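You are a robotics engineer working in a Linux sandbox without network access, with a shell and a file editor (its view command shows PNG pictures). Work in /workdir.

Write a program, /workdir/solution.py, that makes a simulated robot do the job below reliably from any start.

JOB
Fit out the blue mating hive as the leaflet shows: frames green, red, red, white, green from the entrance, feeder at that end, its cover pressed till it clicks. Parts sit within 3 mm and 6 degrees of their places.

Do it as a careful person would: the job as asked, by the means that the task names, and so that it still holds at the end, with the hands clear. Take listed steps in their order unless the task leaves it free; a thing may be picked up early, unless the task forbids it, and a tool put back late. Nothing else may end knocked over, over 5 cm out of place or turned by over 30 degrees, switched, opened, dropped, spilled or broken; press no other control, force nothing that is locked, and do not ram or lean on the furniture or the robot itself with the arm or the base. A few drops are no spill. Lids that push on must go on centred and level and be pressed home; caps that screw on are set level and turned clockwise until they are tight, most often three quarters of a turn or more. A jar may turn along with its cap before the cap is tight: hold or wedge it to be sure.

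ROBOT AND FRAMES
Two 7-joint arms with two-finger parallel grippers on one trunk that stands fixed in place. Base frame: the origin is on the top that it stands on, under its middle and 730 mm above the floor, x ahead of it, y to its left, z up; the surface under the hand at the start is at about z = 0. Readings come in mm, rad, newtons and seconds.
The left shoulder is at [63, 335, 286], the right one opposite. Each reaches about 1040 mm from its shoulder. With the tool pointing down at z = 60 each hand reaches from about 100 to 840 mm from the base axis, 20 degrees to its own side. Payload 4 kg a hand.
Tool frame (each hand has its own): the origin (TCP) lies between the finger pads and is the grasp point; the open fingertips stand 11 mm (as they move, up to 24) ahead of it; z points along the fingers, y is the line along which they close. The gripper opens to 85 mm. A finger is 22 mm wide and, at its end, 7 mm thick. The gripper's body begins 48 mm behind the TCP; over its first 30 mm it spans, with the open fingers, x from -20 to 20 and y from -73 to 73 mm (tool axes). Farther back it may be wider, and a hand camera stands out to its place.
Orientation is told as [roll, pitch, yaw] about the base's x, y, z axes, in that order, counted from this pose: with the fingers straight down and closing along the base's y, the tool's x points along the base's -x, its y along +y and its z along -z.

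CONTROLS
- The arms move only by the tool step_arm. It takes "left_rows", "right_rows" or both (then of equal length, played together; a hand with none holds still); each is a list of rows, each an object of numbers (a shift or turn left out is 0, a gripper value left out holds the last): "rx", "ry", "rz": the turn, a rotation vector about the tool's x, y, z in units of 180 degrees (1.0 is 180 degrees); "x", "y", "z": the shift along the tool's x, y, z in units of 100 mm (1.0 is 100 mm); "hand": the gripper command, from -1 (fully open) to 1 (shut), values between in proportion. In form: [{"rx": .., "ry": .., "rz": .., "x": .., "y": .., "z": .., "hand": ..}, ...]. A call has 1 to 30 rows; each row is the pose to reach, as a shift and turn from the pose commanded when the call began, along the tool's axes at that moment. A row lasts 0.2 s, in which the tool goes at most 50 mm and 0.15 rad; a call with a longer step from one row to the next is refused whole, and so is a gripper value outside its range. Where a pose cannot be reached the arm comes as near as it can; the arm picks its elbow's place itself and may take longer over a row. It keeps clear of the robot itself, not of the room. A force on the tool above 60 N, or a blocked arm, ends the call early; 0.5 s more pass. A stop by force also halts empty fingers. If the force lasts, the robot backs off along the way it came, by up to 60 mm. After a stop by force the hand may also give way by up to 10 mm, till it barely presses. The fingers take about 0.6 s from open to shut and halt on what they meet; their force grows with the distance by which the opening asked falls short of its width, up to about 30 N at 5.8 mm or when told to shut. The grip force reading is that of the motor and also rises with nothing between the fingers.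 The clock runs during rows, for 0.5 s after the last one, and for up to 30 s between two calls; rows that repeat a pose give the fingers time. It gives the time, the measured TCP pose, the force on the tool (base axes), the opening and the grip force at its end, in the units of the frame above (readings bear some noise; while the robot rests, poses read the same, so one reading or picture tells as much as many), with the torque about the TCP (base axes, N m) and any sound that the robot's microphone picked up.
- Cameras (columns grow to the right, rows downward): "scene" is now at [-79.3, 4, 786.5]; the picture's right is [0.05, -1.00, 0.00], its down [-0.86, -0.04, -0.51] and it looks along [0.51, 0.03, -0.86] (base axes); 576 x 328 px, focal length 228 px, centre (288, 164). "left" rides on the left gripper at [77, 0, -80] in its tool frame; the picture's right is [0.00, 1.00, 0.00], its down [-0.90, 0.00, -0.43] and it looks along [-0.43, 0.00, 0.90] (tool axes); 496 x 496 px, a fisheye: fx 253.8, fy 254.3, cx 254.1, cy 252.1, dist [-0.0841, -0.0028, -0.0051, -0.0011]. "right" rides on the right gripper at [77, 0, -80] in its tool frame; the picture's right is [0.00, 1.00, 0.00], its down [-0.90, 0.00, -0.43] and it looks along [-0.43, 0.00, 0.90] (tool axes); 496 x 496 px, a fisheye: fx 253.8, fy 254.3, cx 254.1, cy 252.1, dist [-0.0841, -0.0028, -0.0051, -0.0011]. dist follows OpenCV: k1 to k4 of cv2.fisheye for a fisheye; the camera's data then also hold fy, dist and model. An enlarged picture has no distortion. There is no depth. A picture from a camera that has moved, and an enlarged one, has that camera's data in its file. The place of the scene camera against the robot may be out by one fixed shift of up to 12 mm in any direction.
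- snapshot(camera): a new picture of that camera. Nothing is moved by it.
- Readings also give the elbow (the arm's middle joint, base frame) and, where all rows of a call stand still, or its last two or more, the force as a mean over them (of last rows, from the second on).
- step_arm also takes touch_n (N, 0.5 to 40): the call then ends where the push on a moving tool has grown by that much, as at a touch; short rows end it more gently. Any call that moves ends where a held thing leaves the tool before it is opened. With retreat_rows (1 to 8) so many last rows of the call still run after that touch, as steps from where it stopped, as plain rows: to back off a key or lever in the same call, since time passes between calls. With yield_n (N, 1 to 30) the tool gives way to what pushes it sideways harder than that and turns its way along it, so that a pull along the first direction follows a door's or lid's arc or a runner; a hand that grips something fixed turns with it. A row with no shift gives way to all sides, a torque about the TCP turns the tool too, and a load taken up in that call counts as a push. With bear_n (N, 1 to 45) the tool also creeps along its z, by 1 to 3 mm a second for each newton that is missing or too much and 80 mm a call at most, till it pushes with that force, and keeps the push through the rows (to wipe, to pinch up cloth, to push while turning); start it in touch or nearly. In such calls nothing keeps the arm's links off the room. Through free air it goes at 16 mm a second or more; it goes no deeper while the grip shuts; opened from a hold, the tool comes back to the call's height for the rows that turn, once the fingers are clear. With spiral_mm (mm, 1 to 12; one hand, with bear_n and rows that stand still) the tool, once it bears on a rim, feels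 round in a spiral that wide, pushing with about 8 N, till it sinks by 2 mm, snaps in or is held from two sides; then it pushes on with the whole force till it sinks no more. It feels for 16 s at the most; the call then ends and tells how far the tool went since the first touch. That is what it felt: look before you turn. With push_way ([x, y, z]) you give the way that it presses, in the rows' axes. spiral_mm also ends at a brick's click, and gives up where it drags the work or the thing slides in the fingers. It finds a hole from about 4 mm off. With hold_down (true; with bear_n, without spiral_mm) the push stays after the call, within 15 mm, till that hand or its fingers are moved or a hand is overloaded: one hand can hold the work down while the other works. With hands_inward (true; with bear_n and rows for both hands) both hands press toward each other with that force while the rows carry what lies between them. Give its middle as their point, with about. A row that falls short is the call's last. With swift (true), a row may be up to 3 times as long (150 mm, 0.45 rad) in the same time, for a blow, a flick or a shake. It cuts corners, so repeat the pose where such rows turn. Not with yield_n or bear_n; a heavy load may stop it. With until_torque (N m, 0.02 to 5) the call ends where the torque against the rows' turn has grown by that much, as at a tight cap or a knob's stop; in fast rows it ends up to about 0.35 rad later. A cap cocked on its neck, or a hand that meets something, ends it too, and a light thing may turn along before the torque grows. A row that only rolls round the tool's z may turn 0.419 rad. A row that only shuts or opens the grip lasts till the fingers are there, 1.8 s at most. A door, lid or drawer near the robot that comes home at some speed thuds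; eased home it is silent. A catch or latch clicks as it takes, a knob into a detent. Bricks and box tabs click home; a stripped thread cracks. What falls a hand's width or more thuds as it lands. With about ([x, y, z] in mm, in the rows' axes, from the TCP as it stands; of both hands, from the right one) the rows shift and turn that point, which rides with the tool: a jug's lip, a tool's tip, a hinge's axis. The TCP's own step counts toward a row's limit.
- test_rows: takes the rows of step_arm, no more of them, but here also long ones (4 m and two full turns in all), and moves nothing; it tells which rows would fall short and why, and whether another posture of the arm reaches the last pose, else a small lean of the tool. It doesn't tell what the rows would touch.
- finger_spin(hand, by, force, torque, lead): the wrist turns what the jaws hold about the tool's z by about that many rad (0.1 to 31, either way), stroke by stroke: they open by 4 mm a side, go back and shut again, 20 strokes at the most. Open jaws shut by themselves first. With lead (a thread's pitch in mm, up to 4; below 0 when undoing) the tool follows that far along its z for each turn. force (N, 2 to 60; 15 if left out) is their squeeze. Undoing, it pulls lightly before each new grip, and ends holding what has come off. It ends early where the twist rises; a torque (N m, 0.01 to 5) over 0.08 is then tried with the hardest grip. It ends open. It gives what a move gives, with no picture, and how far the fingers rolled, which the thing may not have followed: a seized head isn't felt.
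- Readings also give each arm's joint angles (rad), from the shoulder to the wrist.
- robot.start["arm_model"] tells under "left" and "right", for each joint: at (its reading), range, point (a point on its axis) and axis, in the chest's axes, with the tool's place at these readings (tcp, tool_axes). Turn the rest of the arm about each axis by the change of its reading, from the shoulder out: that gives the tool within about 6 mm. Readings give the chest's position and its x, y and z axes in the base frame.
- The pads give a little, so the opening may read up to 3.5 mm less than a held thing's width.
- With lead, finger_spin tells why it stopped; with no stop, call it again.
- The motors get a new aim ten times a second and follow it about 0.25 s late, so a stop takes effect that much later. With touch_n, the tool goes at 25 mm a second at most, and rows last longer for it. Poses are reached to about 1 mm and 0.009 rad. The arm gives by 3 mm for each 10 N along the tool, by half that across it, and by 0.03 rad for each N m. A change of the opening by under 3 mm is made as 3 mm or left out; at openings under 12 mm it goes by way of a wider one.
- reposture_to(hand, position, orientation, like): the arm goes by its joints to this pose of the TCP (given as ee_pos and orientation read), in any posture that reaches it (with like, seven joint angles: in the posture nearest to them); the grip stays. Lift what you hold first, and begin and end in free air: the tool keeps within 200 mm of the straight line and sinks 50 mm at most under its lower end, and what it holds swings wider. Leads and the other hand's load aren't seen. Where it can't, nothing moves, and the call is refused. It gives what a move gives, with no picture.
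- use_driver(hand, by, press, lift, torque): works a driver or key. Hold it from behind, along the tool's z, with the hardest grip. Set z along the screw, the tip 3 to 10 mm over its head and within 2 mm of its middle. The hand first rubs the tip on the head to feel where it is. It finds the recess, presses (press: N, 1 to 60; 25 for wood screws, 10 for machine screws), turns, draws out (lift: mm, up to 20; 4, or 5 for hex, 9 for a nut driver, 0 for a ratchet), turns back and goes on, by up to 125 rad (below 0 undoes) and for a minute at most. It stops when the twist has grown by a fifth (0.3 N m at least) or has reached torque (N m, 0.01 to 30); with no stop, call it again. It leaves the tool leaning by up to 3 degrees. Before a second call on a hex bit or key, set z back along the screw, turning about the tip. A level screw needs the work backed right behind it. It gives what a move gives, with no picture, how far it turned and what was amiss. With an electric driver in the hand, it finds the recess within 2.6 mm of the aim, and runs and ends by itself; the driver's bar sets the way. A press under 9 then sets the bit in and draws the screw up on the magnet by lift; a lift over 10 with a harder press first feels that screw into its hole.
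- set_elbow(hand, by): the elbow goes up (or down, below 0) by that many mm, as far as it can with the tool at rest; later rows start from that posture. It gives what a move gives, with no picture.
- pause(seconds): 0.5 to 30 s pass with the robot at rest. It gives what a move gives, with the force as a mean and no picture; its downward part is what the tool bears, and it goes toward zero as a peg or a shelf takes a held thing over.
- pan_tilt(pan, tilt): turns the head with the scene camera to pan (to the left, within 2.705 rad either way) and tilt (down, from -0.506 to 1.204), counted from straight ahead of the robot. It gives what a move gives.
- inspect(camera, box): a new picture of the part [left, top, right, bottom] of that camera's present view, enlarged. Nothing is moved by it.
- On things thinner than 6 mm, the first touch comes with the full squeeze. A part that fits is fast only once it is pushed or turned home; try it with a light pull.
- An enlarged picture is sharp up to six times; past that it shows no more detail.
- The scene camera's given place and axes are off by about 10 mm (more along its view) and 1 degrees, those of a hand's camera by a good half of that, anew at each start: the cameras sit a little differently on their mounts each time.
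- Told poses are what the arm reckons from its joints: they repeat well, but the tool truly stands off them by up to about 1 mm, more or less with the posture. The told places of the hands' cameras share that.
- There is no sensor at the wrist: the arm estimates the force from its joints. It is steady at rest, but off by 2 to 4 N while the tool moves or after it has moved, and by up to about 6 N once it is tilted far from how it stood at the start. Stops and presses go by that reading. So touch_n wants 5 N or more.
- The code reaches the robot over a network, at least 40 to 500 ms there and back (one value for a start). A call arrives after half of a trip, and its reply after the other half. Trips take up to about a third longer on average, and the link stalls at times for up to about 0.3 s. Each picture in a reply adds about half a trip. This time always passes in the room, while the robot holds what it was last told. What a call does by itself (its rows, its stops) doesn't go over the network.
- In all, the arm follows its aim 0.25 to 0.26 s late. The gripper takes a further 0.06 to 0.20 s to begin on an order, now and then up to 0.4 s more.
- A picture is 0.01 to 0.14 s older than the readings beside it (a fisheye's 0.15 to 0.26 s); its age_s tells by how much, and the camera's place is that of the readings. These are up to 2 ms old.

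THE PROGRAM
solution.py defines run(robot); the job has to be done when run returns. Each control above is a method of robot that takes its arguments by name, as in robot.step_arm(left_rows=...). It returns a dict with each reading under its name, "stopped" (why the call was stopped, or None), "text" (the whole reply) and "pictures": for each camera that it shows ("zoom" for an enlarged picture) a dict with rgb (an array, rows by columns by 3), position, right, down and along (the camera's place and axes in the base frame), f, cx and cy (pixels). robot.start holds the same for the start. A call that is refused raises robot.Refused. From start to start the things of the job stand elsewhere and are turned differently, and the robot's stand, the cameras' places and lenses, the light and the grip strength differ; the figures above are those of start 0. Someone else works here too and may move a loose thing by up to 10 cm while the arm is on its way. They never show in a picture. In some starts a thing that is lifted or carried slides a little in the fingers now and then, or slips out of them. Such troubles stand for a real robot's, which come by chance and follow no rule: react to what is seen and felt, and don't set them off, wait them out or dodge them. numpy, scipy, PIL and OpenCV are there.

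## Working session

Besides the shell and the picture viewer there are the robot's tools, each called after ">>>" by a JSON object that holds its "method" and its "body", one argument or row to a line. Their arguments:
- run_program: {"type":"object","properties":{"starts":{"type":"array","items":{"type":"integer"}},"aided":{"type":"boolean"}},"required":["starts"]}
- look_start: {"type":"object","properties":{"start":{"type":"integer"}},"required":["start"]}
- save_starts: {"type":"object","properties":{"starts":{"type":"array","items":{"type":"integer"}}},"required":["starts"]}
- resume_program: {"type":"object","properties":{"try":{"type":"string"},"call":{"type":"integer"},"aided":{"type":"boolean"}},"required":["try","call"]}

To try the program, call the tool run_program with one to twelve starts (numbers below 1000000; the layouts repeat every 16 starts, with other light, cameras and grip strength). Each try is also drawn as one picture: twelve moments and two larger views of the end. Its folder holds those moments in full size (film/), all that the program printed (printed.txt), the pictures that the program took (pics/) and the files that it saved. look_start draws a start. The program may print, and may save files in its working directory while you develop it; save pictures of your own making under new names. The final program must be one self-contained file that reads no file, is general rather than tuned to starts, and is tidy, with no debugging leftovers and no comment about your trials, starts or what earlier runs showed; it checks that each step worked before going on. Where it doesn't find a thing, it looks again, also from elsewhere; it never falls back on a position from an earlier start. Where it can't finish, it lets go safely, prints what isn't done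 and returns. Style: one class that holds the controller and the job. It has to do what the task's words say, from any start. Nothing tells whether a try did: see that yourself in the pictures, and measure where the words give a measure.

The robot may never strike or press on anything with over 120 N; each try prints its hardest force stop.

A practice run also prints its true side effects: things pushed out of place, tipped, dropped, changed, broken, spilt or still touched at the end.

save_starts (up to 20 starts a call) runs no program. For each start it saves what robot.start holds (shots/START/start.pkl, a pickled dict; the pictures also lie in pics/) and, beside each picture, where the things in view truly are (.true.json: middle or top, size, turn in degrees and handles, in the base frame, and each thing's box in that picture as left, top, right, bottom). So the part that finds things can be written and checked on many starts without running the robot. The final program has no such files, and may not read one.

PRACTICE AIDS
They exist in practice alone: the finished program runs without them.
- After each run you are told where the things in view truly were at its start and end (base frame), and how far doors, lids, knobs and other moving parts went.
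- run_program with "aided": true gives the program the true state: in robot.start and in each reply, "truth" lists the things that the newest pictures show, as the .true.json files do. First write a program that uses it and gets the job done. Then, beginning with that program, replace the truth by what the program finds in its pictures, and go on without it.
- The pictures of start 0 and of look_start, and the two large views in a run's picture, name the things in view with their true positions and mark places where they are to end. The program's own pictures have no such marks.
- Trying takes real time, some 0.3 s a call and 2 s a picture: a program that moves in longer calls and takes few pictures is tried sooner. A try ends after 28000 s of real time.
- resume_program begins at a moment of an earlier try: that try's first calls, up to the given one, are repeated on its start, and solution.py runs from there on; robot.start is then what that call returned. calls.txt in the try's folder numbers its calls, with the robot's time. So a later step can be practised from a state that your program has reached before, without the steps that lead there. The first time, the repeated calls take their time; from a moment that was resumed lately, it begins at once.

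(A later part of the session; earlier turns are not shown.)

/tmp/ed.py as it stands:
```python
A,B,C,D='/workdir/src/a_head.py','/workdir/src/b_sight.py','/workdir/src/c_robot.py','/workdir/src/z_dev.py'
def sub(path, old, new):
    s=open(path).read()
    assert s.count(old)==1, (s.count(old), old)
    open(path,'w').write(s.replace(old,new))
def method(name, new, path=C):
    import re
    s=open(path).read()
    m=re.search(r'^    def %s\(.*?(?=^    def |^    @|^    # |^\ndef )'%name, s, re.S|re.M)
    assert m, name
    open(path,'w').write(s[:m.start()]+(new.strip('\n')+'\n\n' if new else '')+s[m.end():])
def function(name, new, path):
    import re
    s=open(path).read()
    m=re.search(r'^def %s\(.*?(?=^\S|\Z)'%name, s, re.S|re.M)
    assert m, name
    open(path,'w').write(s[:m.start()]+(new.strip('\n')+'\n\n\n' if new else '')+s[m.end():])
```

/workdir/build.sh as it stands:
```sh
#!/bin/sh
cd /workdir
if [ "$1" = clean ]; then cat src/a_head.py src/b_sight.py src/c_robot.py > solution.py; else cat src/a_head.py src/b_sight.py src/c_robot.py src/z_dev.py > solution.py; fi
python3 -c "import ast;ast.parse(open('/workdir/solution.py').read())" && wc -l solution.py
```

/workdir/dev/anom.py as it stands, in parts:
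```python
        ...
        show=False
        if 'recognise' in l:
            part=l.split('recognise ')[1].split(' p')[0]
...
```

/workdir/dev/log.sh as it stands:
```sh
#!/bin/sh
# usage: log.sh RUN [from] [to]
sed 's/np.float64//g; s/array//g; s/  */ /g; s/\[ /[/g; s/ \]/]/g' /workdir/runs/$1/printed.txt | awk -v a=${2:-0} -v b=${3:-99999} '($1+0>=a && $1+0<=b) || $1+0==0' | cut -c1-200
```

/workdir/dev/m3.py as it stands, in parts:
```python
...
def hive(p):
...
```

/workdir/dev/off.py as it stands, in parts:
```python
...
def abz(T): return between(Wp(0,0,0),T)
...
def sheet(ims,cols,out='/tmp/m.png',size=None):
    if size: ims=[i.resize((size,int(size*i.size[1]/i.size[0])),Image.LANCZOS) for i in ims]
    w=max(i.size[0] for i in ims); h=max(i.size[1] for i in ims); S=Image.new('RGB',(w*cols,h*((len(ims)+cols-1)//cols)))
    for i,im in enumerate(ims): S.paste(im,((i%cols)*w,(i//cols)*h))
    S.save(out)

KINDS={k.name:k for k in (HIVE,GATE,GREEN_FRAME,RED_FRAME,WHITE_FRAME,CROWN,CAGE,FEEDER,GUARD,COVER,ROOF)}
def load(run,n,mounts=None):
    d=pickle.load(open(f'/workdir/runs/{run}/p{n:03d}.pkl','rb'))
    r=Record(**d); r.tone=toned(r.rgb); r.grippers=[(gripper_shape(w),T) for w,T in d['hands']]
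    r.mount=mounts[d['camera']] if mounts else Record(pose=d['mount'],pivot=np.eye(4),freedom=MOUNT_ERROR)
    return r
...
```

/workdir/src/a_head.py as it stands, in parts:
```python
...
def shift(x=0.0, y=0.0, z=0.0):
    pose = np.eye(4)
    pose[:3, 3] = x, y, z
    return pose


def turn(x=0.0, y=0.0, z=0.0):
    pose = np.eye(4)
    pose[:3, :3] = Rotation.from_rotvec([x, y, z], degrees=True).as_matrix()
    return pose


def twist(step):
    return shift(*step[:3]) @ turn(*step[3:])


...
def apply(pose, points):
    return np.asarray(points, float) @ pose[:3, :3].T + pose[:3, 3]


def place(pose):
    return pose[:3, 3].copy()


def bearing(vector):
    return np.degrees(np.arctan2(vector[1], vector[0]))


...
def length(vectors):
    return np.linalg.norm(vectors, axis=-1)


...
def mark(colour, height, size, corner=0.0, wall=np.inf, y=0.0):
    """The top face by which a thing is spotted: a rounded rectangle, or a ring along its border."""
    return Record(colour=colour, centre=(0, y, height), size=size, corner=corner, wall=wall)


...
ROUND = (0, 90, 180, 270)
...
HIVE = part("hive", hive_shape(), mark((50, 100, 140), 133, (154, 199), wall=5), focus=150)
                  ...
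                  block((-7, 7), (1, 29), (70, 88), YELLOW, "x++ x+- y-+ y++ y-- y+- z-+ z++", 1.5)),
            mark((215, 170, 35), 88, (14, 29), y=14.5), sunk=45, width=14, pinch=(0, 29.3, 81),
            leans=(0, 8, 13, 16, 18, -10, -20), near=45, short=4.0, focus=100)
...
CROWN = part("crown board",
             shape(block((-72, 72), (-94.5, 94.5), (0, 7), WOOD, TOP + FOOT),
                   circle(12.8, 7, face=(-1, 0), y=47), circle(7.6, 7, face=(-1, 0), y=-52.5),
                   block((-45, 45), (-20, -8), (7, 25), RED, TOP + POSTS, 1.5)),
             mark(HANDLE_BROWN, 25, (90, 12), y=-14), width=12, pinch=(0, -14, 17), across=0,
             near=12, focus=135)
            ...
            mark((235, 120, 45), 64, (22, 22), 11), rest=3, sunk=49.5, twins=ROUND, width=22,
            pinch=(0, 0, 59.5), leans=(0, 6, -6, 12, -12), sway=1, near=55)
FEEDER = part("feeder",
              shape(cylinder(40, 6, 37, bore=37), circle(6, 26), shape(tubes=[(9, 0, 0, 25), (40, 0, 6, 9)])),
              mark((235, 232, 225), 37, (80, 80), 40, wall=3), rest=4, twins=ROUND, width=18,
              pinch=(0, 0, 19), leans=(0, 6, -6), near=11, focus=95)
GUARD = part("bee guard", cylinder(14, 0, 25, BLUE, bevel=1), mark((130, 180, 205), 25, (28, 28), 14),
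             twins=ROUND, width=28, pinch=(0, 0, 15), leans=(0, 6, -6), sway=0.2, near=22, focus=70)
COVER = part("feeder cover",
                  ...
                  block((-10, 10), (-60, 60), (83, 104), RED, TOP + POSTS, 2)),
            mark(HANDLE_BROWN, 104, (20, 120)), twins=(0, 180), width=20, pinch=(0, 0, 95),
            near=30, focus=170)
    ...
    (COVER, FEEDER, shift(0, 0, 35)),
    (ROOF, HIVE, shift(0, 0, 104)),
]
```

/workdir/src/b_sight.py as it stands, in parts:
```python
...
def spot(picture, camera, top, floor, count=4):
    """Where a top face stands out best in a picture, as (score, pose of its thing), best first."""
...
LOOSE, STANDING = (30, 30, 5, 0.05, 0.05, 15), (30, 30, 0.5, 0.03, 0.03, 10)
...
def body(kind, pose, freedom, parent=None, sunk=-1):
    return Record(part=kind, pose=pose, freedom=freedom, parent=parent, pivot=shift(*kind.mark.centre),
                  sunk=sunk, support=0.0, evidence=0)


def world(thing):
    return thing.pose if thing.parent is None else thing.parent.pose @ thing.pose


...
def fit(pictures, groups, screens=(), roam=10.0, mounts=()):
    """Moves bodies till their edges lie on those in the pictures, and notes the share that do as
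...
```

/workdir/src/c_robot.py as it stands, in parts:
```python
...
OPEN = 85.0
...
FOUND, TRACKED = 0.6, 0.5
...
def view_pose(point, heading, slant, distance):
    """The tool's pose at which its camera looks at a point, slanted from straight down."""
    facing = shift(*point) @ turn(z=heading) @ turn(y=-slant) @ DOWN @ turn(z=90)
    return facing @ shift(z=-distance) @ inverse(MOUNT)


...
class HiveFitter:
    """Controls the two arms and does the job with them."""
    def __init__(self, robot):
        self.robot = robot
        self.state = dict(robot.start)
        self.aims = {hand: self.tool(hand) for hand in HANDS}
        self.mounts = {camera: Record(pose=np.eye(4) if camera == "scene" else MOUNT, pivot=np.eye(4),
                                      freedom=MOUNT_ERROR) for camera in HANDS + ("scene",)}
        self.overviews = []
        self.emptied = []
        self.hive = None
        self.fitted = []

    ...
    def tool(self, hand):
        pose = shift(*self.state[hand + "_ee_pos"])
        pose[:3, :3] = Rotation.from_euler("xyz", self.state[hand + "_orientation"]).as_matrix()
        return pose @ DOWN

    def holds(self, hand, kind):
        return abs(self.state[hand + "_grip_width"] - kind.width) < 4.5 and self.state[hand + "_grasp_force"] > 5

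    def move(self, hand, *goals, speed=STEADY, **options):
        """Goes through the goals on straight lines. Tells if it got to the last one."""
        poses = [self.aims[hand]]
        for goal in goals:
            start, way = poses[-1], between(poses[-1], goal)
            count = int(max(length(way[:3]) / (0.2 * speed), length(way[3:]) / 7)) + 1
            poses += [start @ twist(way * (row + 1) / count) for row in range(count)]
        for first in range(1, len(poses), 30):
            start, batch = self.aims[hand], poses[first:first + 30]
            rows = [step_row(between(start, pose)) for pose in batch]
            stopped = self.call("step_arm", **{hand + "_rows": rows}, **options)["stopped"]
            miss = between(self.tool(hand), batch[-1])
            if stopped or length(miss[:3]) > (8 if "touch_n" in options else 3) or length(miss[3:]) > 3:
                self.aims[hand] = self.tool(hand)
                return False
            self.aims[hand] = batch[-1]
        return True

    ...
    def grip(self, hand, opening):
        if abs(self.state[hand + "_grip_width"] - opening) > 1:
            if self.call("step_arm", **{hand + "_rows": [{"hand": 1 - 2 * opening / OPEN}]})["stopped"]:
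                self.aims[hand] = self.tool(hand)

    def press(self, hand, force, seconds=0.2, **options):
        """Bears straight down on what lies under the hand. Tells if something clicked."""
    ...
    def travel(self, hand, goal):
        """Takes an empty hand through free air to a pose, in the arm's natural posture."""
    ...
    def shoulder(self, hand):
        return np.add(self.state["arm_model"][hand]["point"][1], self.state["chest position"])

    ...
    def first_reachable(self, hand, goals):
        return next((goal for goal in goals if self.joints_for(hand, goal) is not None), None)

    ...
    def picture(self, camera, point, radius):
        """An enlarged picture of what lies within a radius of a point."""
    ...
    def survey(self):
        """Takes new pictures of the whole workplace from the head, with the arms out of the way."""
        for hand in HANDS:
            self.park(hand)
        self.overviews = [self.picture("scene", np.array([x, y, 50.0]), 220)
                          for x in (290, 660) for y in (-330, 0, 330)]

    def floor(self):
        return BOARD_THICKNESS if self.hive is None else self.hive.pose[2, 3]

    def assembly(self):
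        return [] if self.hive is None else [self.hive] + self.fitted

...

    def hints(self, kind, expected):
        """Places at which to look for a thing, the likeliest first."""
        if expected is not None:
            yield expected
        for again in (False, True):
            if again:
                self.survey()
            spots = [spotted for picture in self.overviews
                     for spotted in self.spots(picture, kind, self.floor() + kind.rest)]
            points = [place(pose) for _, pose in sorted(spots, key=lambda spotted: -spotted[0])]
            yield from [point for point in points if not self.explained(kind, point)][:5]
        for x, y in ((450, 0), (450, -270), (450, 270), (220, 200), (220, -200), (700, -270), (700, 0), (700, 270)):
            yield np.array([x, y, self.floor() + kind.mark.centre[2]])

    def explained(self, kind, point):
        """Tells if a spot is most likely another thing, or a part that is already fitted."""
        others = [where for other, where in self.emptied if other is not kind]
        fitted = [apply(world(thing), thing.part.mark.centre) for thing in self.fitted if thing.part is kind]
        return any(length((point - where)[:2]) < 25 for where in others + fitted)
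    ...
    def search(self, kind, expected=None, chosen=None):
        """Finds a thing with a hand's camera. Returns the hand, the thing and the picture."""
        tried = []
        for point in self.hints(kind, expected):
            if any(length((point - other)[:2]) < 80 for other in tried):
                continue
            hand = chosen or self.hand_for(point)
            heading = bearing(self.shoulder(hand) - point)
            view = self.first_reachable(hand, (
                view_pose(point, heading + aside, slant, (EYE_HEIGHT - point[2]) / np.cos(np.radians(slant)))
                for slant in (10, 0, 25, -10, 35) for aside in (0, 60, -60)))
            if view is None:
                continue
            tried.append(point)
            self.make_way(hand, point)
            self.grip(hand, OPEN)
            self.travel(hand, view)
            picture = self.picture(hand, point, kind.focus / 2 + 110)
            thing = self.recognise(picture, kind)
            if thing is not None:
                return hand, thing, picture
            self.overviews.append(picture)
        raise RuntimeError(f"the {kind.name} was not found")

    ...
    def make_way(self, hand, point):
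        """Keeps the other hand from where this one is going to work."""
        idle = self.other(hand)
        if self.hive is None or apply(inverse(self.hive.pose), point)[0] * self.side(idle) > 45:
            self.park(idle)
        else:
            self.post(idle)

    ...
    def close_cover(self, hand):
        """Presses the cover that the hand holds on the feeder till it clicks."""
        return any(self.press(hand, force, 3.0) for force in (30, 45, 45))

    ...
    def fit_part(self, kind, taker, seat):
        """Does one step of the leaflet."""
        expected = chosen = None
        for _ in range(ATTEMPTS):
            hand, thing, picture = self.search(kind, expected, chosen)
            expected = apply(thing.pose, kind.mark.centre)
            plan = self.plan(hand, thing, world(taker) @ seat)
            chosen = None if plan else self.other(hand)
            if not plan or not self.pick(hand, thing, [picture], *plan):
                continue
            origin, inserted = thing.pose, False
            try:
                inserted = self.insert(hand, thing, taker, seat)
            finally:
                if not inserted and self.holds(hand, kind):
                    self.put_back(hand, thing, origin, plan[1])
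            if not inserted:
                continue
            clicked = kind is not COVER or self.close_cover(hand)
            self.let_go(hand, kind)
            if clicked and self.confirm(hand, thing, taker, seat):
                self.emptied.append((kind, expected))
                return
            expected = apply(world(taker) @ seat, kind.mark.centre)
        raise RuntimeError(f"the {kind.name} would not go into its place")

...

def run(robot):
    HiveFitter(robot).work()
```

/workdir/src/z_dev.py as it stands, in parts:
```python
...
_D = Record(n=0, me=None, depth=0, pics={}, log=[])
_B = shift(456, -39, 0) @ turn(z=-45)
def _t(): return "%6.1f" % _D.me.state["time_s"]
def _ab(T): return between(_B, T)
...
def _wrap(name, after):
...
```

View /tmp/m.png

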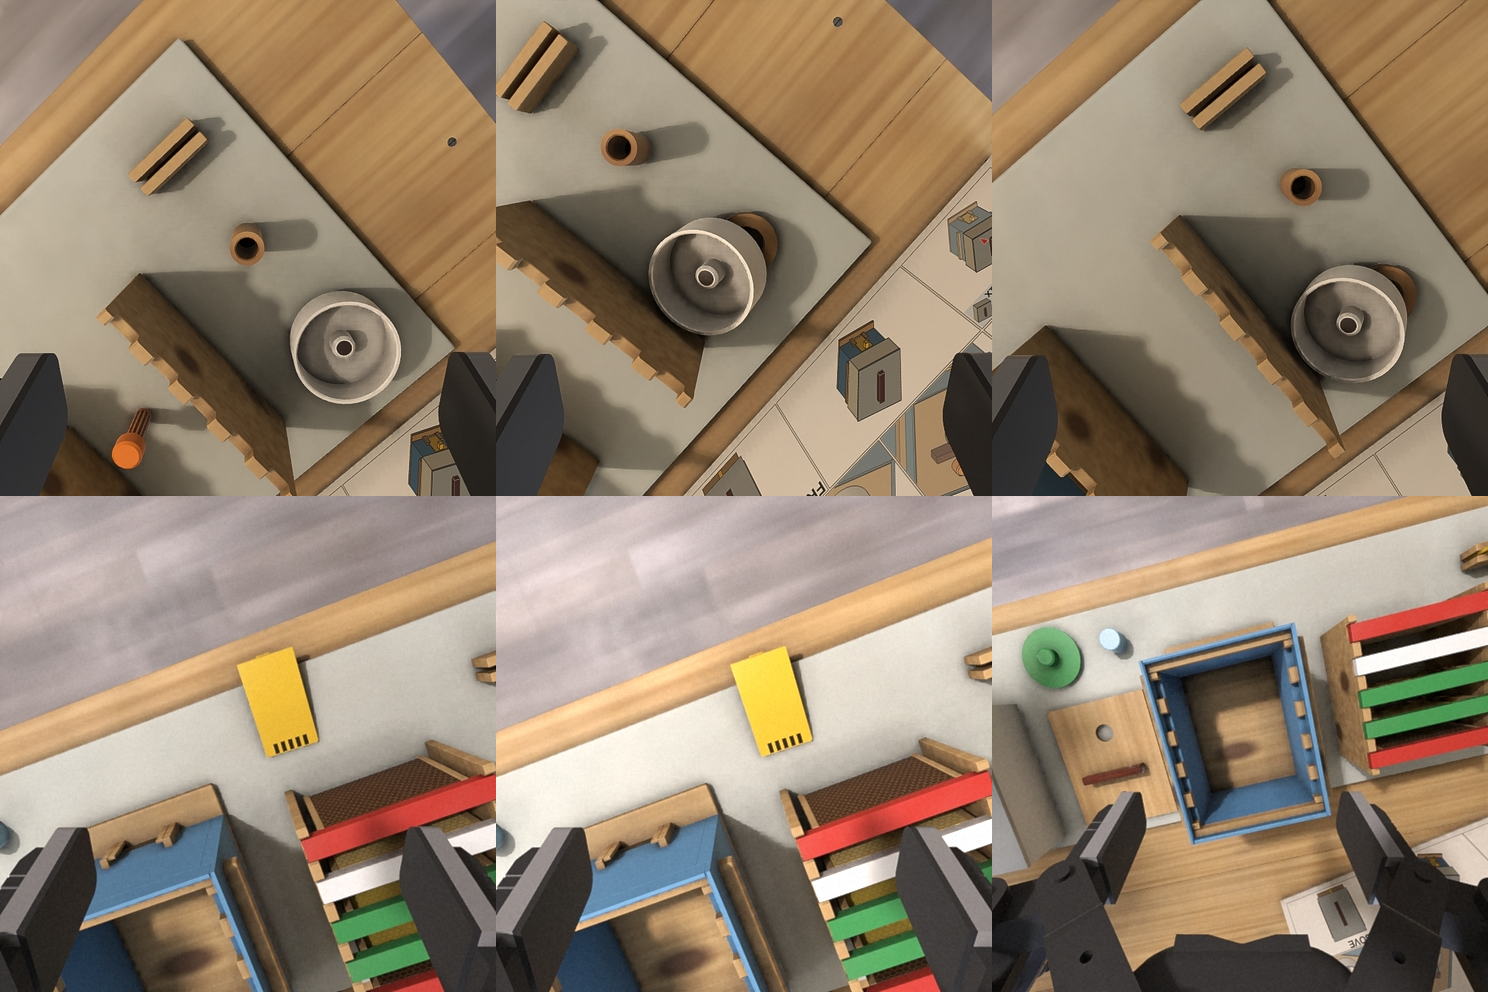

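```bash
cd /workdir; cat > /tmp/a.py <<'EOF'
exec(open('/workdir/dev/off.py').read())
true={'entrance gate':(395.25,117),'crown board':(-164.75,-64),'queen cage':(395.25,19.8),'feeder':(395,-90.3),'bee guard':(-109.7,115),'feeder cover':(-204.6,115.1),'roof':(-365,-40.2),'hive':(30,-40),'white frame':(240,5)}
for R in sorted(glob.glob('/workdir/runs/011*')):
    R=R.split('/')[-1]
    P=[load(R,int(f[-7:-4])) for f in sorted(glob.glob(f'/workdir/runs/{R}/p0[01]*.pkl'))]
    P=[p for p in P if p.camera=='scene'][:6]
    out=[]
    for name,ab in true.items():
        k=KINDS[name]
        S=sorted([(s,abz(T)[:2]) for p in P for s,T in spot(p,p.pose,k.mark,12+k.rest)],key=lambda x:-x[0])
        D=[]
        for s,q in S:
            if all(length(q-o)>60 for _,o in D): D.append((s,q))
        r=[i for i,(s,q) in enumerate(D) if length(q-ab)<70]
        out.append(f"{name[-6:]} {r[0] if r else '-'}:{D[r[0]][0] if r else 0:.2f}/{D[0][0]:.2f}")
    print(R[4:],' '.join(out))
ims=[]
for R in ('011_start21','011_start22','011_start23'):
    P=[load(R,int(f[-7:-4])) for f in sorted(glob.glob(f'/workdir/runs/{R}/p0[01]*.pkl'))]
    P=[p for p in P if p.camera=='scene'][:6]
    ims+=[Image.fromarray(P[i].rgb) for i in (1,3,4)]
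sheet(ims,3)
EOF
python3 /tmp/a.py
```

```text
start0 e gate 1:0.46/0.62  board 1:0.45/0.47 n cage 2:0.42/0.49 feeder 0:0.36/0.36  guard 6:0.36/0.65  cover 0:0.69/0.69 roof 3:0.32/0.43 hive 0:0.29/0.29  frame 0:0.81/0.81
start13 e gate 1:0.45/0.60  board 0:0.40/0.40 n cage 0:0.44/0.44 feeder 0:0.40/0.40  guard 2:0.52/0.57  cover 0:0.66/0.66 roof 2:0.33/0.44 hive 0:0.32/0.32  frame 0:0.90/0.90
start21 e gate 2:0.38/0.65  board 2:0.41/0.52 n cage 0:0.48/0.48 feeder 0:0.45/0.45  guard 5:0.44/0.55  cover 0:0.60/0.60 roof 5:0.22/0.46 hive 0:0.29/0.29  frame 0:0.91/0.91
start22 e gate 0:0.44/0.44  board 0:0.44/0.44 n cage 0:0.49/0.49 feeder 6:0.19/0.35  guard 3:0.40/0.49  cover 0:0.63/0.63 roof 0:0.42/0.42 hive 0:0.34/0.34  frame 0:0.84/0.84
start23 e gate 1:0.44/0.62  board 1:0.42/0.49 n cage 0:0.43/0.43 feeder 2:0.33/0.34  guard 2:0.48/0.62  cover 0:0.65/0.65 roof 2:0.35/0.39 hive 0:0.30/0.30  frame 0:0.86/0.86
start3 e gate 1:0.47/0.54  board 1:0.38/0.53 n cage 0:0.48/0.48 feeder 0:0.35/0.35  guard 2:0.51/0.61  cover 0:0.60/0.60 roof 3:0.31/0.52 hive 0:0.32/0.32  frame 0:0.84/0.84
```

View /tmp/m.png

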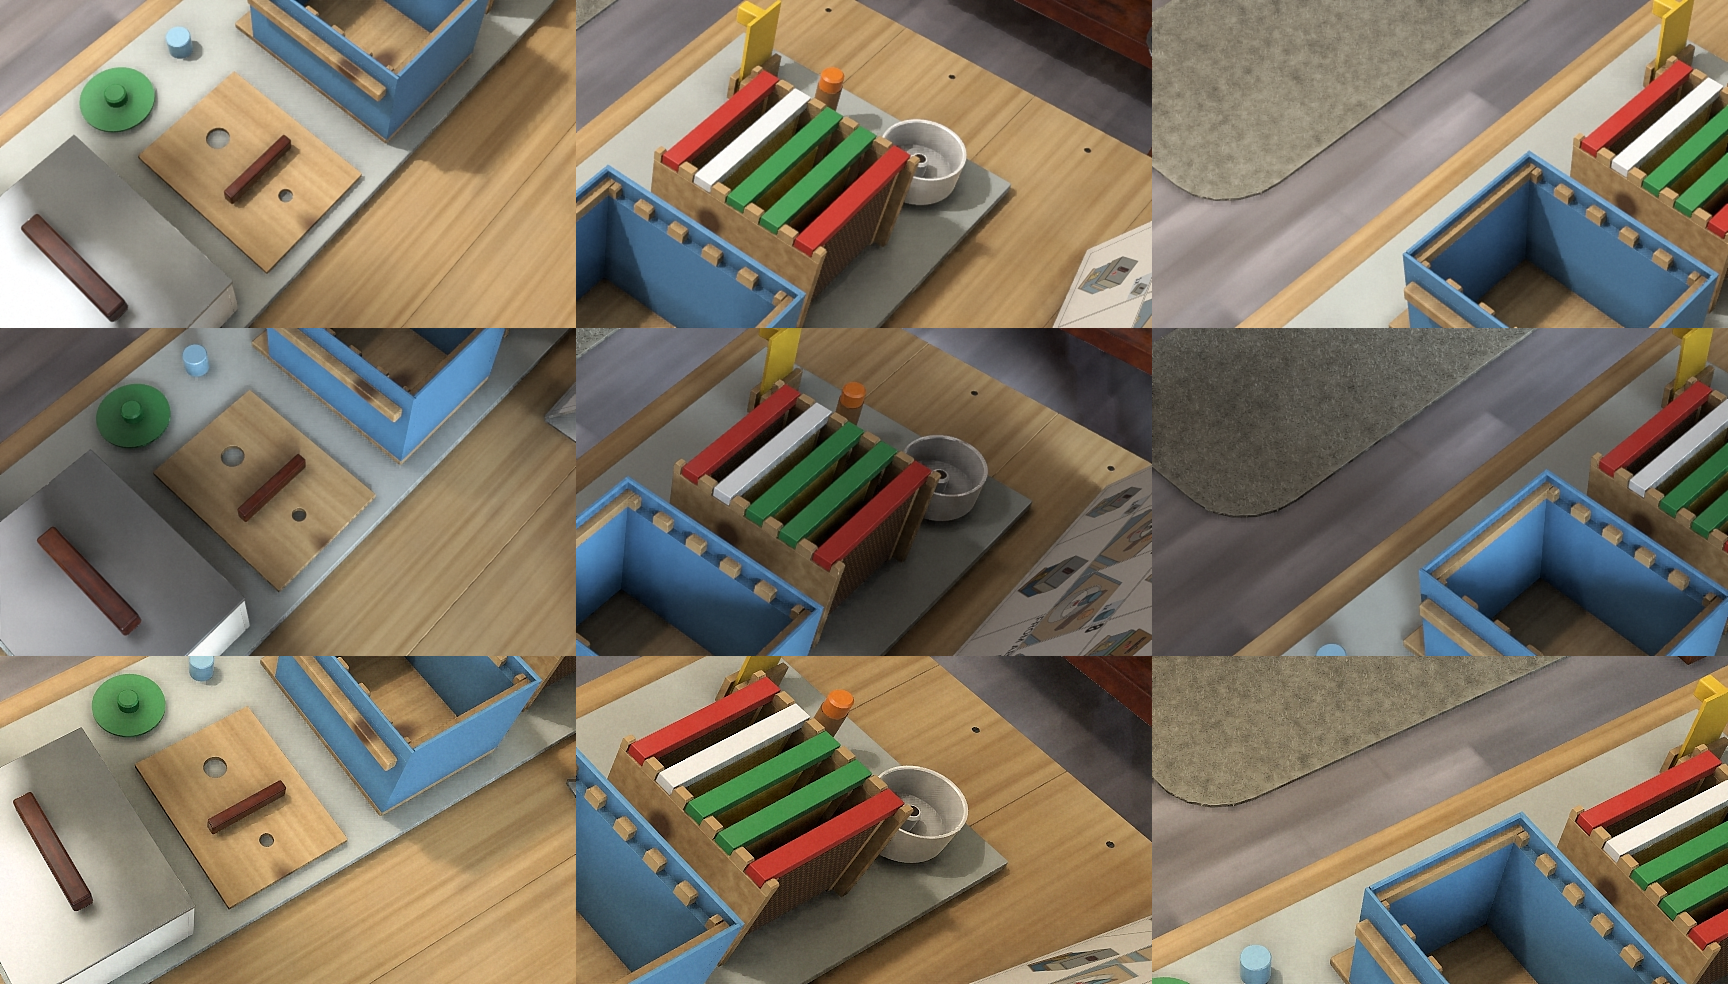

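```bash
cd /workdir; cat > /tmp/a.py <<'EOF'
exec(open('/workdir/dev/off.py').read())
true={'hive':[(30,-40)],'entrance gate':[(395.25,102.6)],'crown board':[(-164.75,-50)],'queen cage':[(395.25,19.8)],'feeder':[(395,-90.3)],'bee guard':[(-109.7,115)],'feeder cover':[(-204.6,115.1)],'roof':[(-365,-40.2)],'white frame':[(240,5)],'red frame':[(240,40),(240,-100)],'green frame':[(240,-65),(240,-30)]}
def matches(p,kind):
    out=[]
    for s,pose in spot(p,p.pose@p.mount.pose,kind.mark,12+kind.rest):
        for flip in (0,180) if kind.twins==(0,) else (0,):
            g=shift(*place(pose))@turn(z=bearing(pose[:,0])+flip)@shift(*np.negative(kind.mark.centre))
            t=body(kind,g,(30,30,10,.05,.05,15),sunk=kind.sunk); t.score=s
            for roam in (8,3): fit([p],[[t]],roam=roam)
            out.append(t)
    return out
for R in sorted(glob.glob('/workdir/runs/011*')):
    R=R.split('/')[-1]
    P=[load(R,int(f[-7:-4])) for f in sorted(glob.glob(f'/workdir/runs/{R}/p0[01]*.pkl'))]
    P=[p for p in P if p.camera=='scene'][:6]
    out=[];t0=time.time()
    for name,abs_ in true.items():
        M=[t for p in P for t in matches(p,KINDS[name])]
        ok=lambda t,ab: length(abz(t.pose)[:2]-ab)<28
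        bad=[t for t in M if not any(length(abz(t.pose)[:2]-ab)<45 for ab in abs_)]
        key=lambda t:t.evidence*t.score
        b=max(bad,key=key)
        for ab in abs_:
            g=max([t for t in M if ok(t,ab)],key=key,default=None)
            out.append(f"{name[:2]+name[-3:]} {g.support:.2f},{g.evidence:.0f},{key(g):.0f}/{b.support:.2f},{b.evidence:.0f},{key(b):.0f}" if g else name+' -')
    print(R[4:],' | '.join(out),round(time.time()-t0))
EOF
python3 /tmp/a.py
```

```text
start0 hiive 0.95,56,16/0.67,14,3 | enate 0.46,-8,-4/0.54,5,0 | crard 0.99,238,106/0.38,-29,-4 | queen cage - | feder 0.75,101,36/0.21,-22,-3 | beard 0.39,-16,-6/0.51,2,1 | fever 0.98,147,101/0.28,-65,-4 | rooof 0.95,121,39/0.42,-26,-4 | whame 0.94,90,73/0.62,24,15 | reame 0.94,90,65/0.87,40,3 | reame 0.97,96,69/0.87,40,3 | grame 0.92,86,72/0.53,6,4 | grame 0.95,92,76/0.53,6,4 20
start13 hiive 0.98,57,18/0.65,17,5 | enate 0.43,-7,-3/0.58,11,1 | crard 1.00,242,96/0.28,-20,-5 | quage 0.88,36,16/0.73,22,6 | feder 0.80,121,49/0.46,-4,-1 | beard 0.93,40,21/0.65,9,3 | fever 1.00,152,99/0.44,-9,-0 | rooof 1.00,125,41/0.59,25,5 | whame 0.95,92,82/0.66,32,23 | reame 0.96,94,66/0.73,24,2 | reame 0.97,96,69/0.73,24,2 | grame 0.96,94,72/0.57,13,7 | grame 0.95,92,69/0.57,13,7 20
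start21 hiive 0.99,67,19/0.57,7,2 | enate 0.32,-21,-8/0.45,-12,-1 | crard 1.00,242,98/0.41,-30,-4 | quage 0.92,40,19/0.57,7,1 | feder 0.77,111,50/0.22,-28,-5 | beard 0.94,44,19/0.50,0,0 | fever 0.99,148,86/0.40,-31,-2 | rooof 0.93,107,23/0.51,6,2 | whame 0.98,90,82/0.59,18,13 | reame 0.95,92,64/0.61,22,12 | reame 0.96,94,63/0.61,22,12 | grame 0.86,74,55/0.56,11,5 | grame 0.95,92,64/0.56,11,5 19
start22 hiive 0.86,27,7/0.74,18,4 | enate 0.40,-23,-7/0.49,-1,-0 | crard 0.93,208,92/0.47,-8,-1 | quage 0.88,36,18/0.64,16,2 | feder 0.74,99,18/0.35,-17,-4 | beard 0.77,21,8/0.50,0,0 | fever 0.95,138,86/0.31,-48,-2 | rooof 0.93,118,50/0.44,-20,-5 | whame 0.95,92,76/0.65,30,14 | reame 0.94,90,58/0.72,43,7 | reame 0.93,88,58/0.72,43,7 | grame 0.94,90,54/0.30,-36,-2 | grame 0.94,90,54/0.30,-36,-2 19
start23 hiive 0.73,24,6/0.53,4,1 | enate 0.92,54,23/0.66,13,1 | crard 0.97,228,96/0.08,-60,-7 | quage 0.90,38,16/0.62,12,2 | feder 0.72,91,30/0.38,-12,-2 | beard 0.41,-4,-2/0.67,13,6 | fever 0.99,148,95/0.29,-41,-7 | rooof 0.93,128,42/0.50,-1,-0 | whame 0.93,88,75/0.59,18,11 | reame 0.94,90,59/0.55,10,4 | reame 0.96,94,62/0.55,10,4 | grame 0.96,94,71/0.53,5,2 | grame 0.96,94,71/0.53,5,2 21
start3 hiive 0.78,28,8/0.69,13,3 | enate 0.48,-4,-2/0.52,2,1 | crard 0.94,216,83/0.24,-75,-11 | quage 0.67,16,8/0.56,3,1 | feder 0.72,89,31/0.22,-27,-4 | beard 1.00,25,10/0.45,-3,-2 | fever 0.99,147,89/0.34,-24,-5 | rooof 0.90,99,30/0.34,-51,-7 | whame 0.95,92,77/0.64,28,15 | reame 0.94,90,57/0.95,56,6 | reame 0.97,96,59/0.95,56,6 | grame 0.92,86,58/0.31,-29,-3 | grame 0.91,84,54/0.31,-29,-3 21
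```

```bash
cd /workdir; cat > /tmp/e2.py <<'EOF'
exec(open('/tmp/ed.py').read())
sub(A,'shift(0, 0, 104)),','shift(0, 0, 108)),')
sub(A,'pinch=(0, 29.3, 81)','pinch=(0, 29.3, 76)')
sub(A,'pinch=(0, -14, 17)','pinch=(0, -14, 15)')
sub(A,'pinch=(0, 0, 59.5)','pinch=(0, 0, 57.7)')
sub(A,'pinch=(0, 0, 19)','pinch=(0, 0, 17)')
sub(A,'pinch=(0, 0, 15), leans','pinch=(0, 0, 10), leans')
sub(A,'pinch=(0, 0, 95)','pinch=(0, 0, 91.5)')
sub(C,'''            self.aims[hand] = batch[-1]
''','''            self.aims[hand] = batch[-1] @ twist(miss * (0 if "touch_n" in options else -0.3))
''')
sub(C,'''        return any(self.press(hand, force, 3.0) for force in (30, 45, 45))''','''        clicked = any(self.press(hand, force, 3.0) for force in (30, 45, 45))
        self.press(hand, 4, 2.0)
        return clicked''')
method('spots','')
method('hints','''
    def hints(self, kind, expected):
        """Places at which to look for a thing, the likeliest first."""
        if expected is not None:
            yield expected
        for again in (False, True):
            if again:
                self.survey()
            matches = [thing for picture in self.overviews[-14:] for thing in self.matches(picture, kind)]
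            points = []
            for thing in sorted(matches, key=lambda thing: -thing.colour_score * (thing.evidence + 60)):
                point = apply(thing.pose, kind.mark.centre)
                if all(length(point - other) > 80 for other in points):
                    points.append(point)
            yield from points[:4]
        for x, y in ((450, 0), (450, -270), (450, 270), (220, 200), (220, -200), (700, -270), (700, 0), (700, 270)):
            yield np.array([x, y, self.floor() + kind.mark.centre[2]])
''')
method('explained','')
method('recognise','''
    def matches(self, picture, kind, levels=()):
        """The places in a picture that look most like a thing standing upright, each as a body."""
        camera, found = picture.pose @ picture.mount.pose, []
        for level in (self.floor() + kind.rest, *levels):
            for score, pose in spot(picture, camera, kind.mark, level):
                for flip in (0, 180) if kind.twins == (0,) else (0,):
                    facing = self.hive.pose[:, 0] if kind.twins == ROUND else pose[:, 0]
                    guess = shift(*place(pose)) @ turn(z=bearing(facing) + flip)
                    thing = body(kind, guess @ shift(*np.negative(kind.mark.centre)), LOOSE, sunk=kind.sunk)
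                    thing.colour_score = score
                    for roam in (8, 3):
                        fit([picture], [[thing]], [] if kind is HIVE else self.assembly(), roam=roam)
                    if not any(other.part is kind and length(place(world(other)) - place(thing.pose)) < 15
                               for other in self.fitted):
                        found.append(thing)
        return found

    def recognise(self, picture, kind):
        """The best match for a thing in a picture from above, or None."""
        hinted = picture.point[2] - kind.mark.centre[2]
        levels = [hinted] if abs(hinted - self.floor() - kind.rest) > 15 else []
        return max((thing for thing in self.matches(picture, kind, levels) if thing.support > FOUND),
                   key=lambda thing: thing.colour_score * thing.evidence, default=None)
''')
sub(C,'''            if thing is not None:
                return hand, thing, picture
            self.overviews.append(picture)
''','''            if thing is not None:
                return hand, thing, picture
''')
sub(C,'self.overviews[-14:]','self.overviews')
sub(C,'''        self.emptied = []
''','')
sub(C,'''                self.emptied.append((kind, expected))
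''','')
s=open(D).read()
s=s.replace('_B = shift(','''import builtins as _b
_L = open("log.txt", "w")
def print(*a):
    _b.print(*a, file=_L, flush=True)
    if str(a[0]).startswith(("Stopped", "The hive")): _b.print(*a)
_B = shift(''')
s=s.replace('def run(robot):','''_fp = HiveFitter.fit_part
class _Drop(Exception): pass
def _ins(s, r, h, t, *a):
    if not r and not s.holds(h, t.part): _D.dropped = (h, s.tool(h) @ t.grip, t.part); raise _Drop()
_wrap("insert", _ins)
def _pk(s, r, h, t, *a):
    if not r and _D.left: _D.dropped = (h, s.tool(h) @ t.grip, t.part); raise _Drop()
_wrap("pick", _pk)
def _cl(s, r, c, **k):
    if "left the tool" in (r.get("stopped") or ""): _D.left = True
_wrap("call", _cl)
def _fit_part(s, kind, taker, seat):
    _D.left = False
    try: _fp(s, kind, taker, seat)
    except _Drop:
        h, T, k = _D.dropped
        print(_t(), "NOTE dropped", k.name, _ab(T)[:3], "width", s.state[h + "_grip_width"])
        s.grip(h, OPEN)
        point = place(T) * (1, 1, 0) + (0, 0, 60)
        s.make_way(h, point)
        for aside, slant in ((0, 0), (0, 30), (110, 25), (-110, 25)):
            v = s.first_reachable(h, (view_pose(point, bearing(s.shoulder(h) - point) + aside, slant * f, 380) for f in (1, .6, .2)))
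            if v is not None:
                s.travel(h, v); p = s.picture(h, point, 190); print(_t(), "NOTE look", p.index)
        if kind in (CROWN, FEEDER): raise RuntimeError("taker dropped")
HiveFitter.fit_part = _fit_part
def run(robot):''')
open(D,'w').write(s)
EOF
python3 /tmp/e2.py && ./build.sh && sed -i 's#/printed.txt#/log.txt#' dev/log.sh
```

```text
1164 solution.py
```

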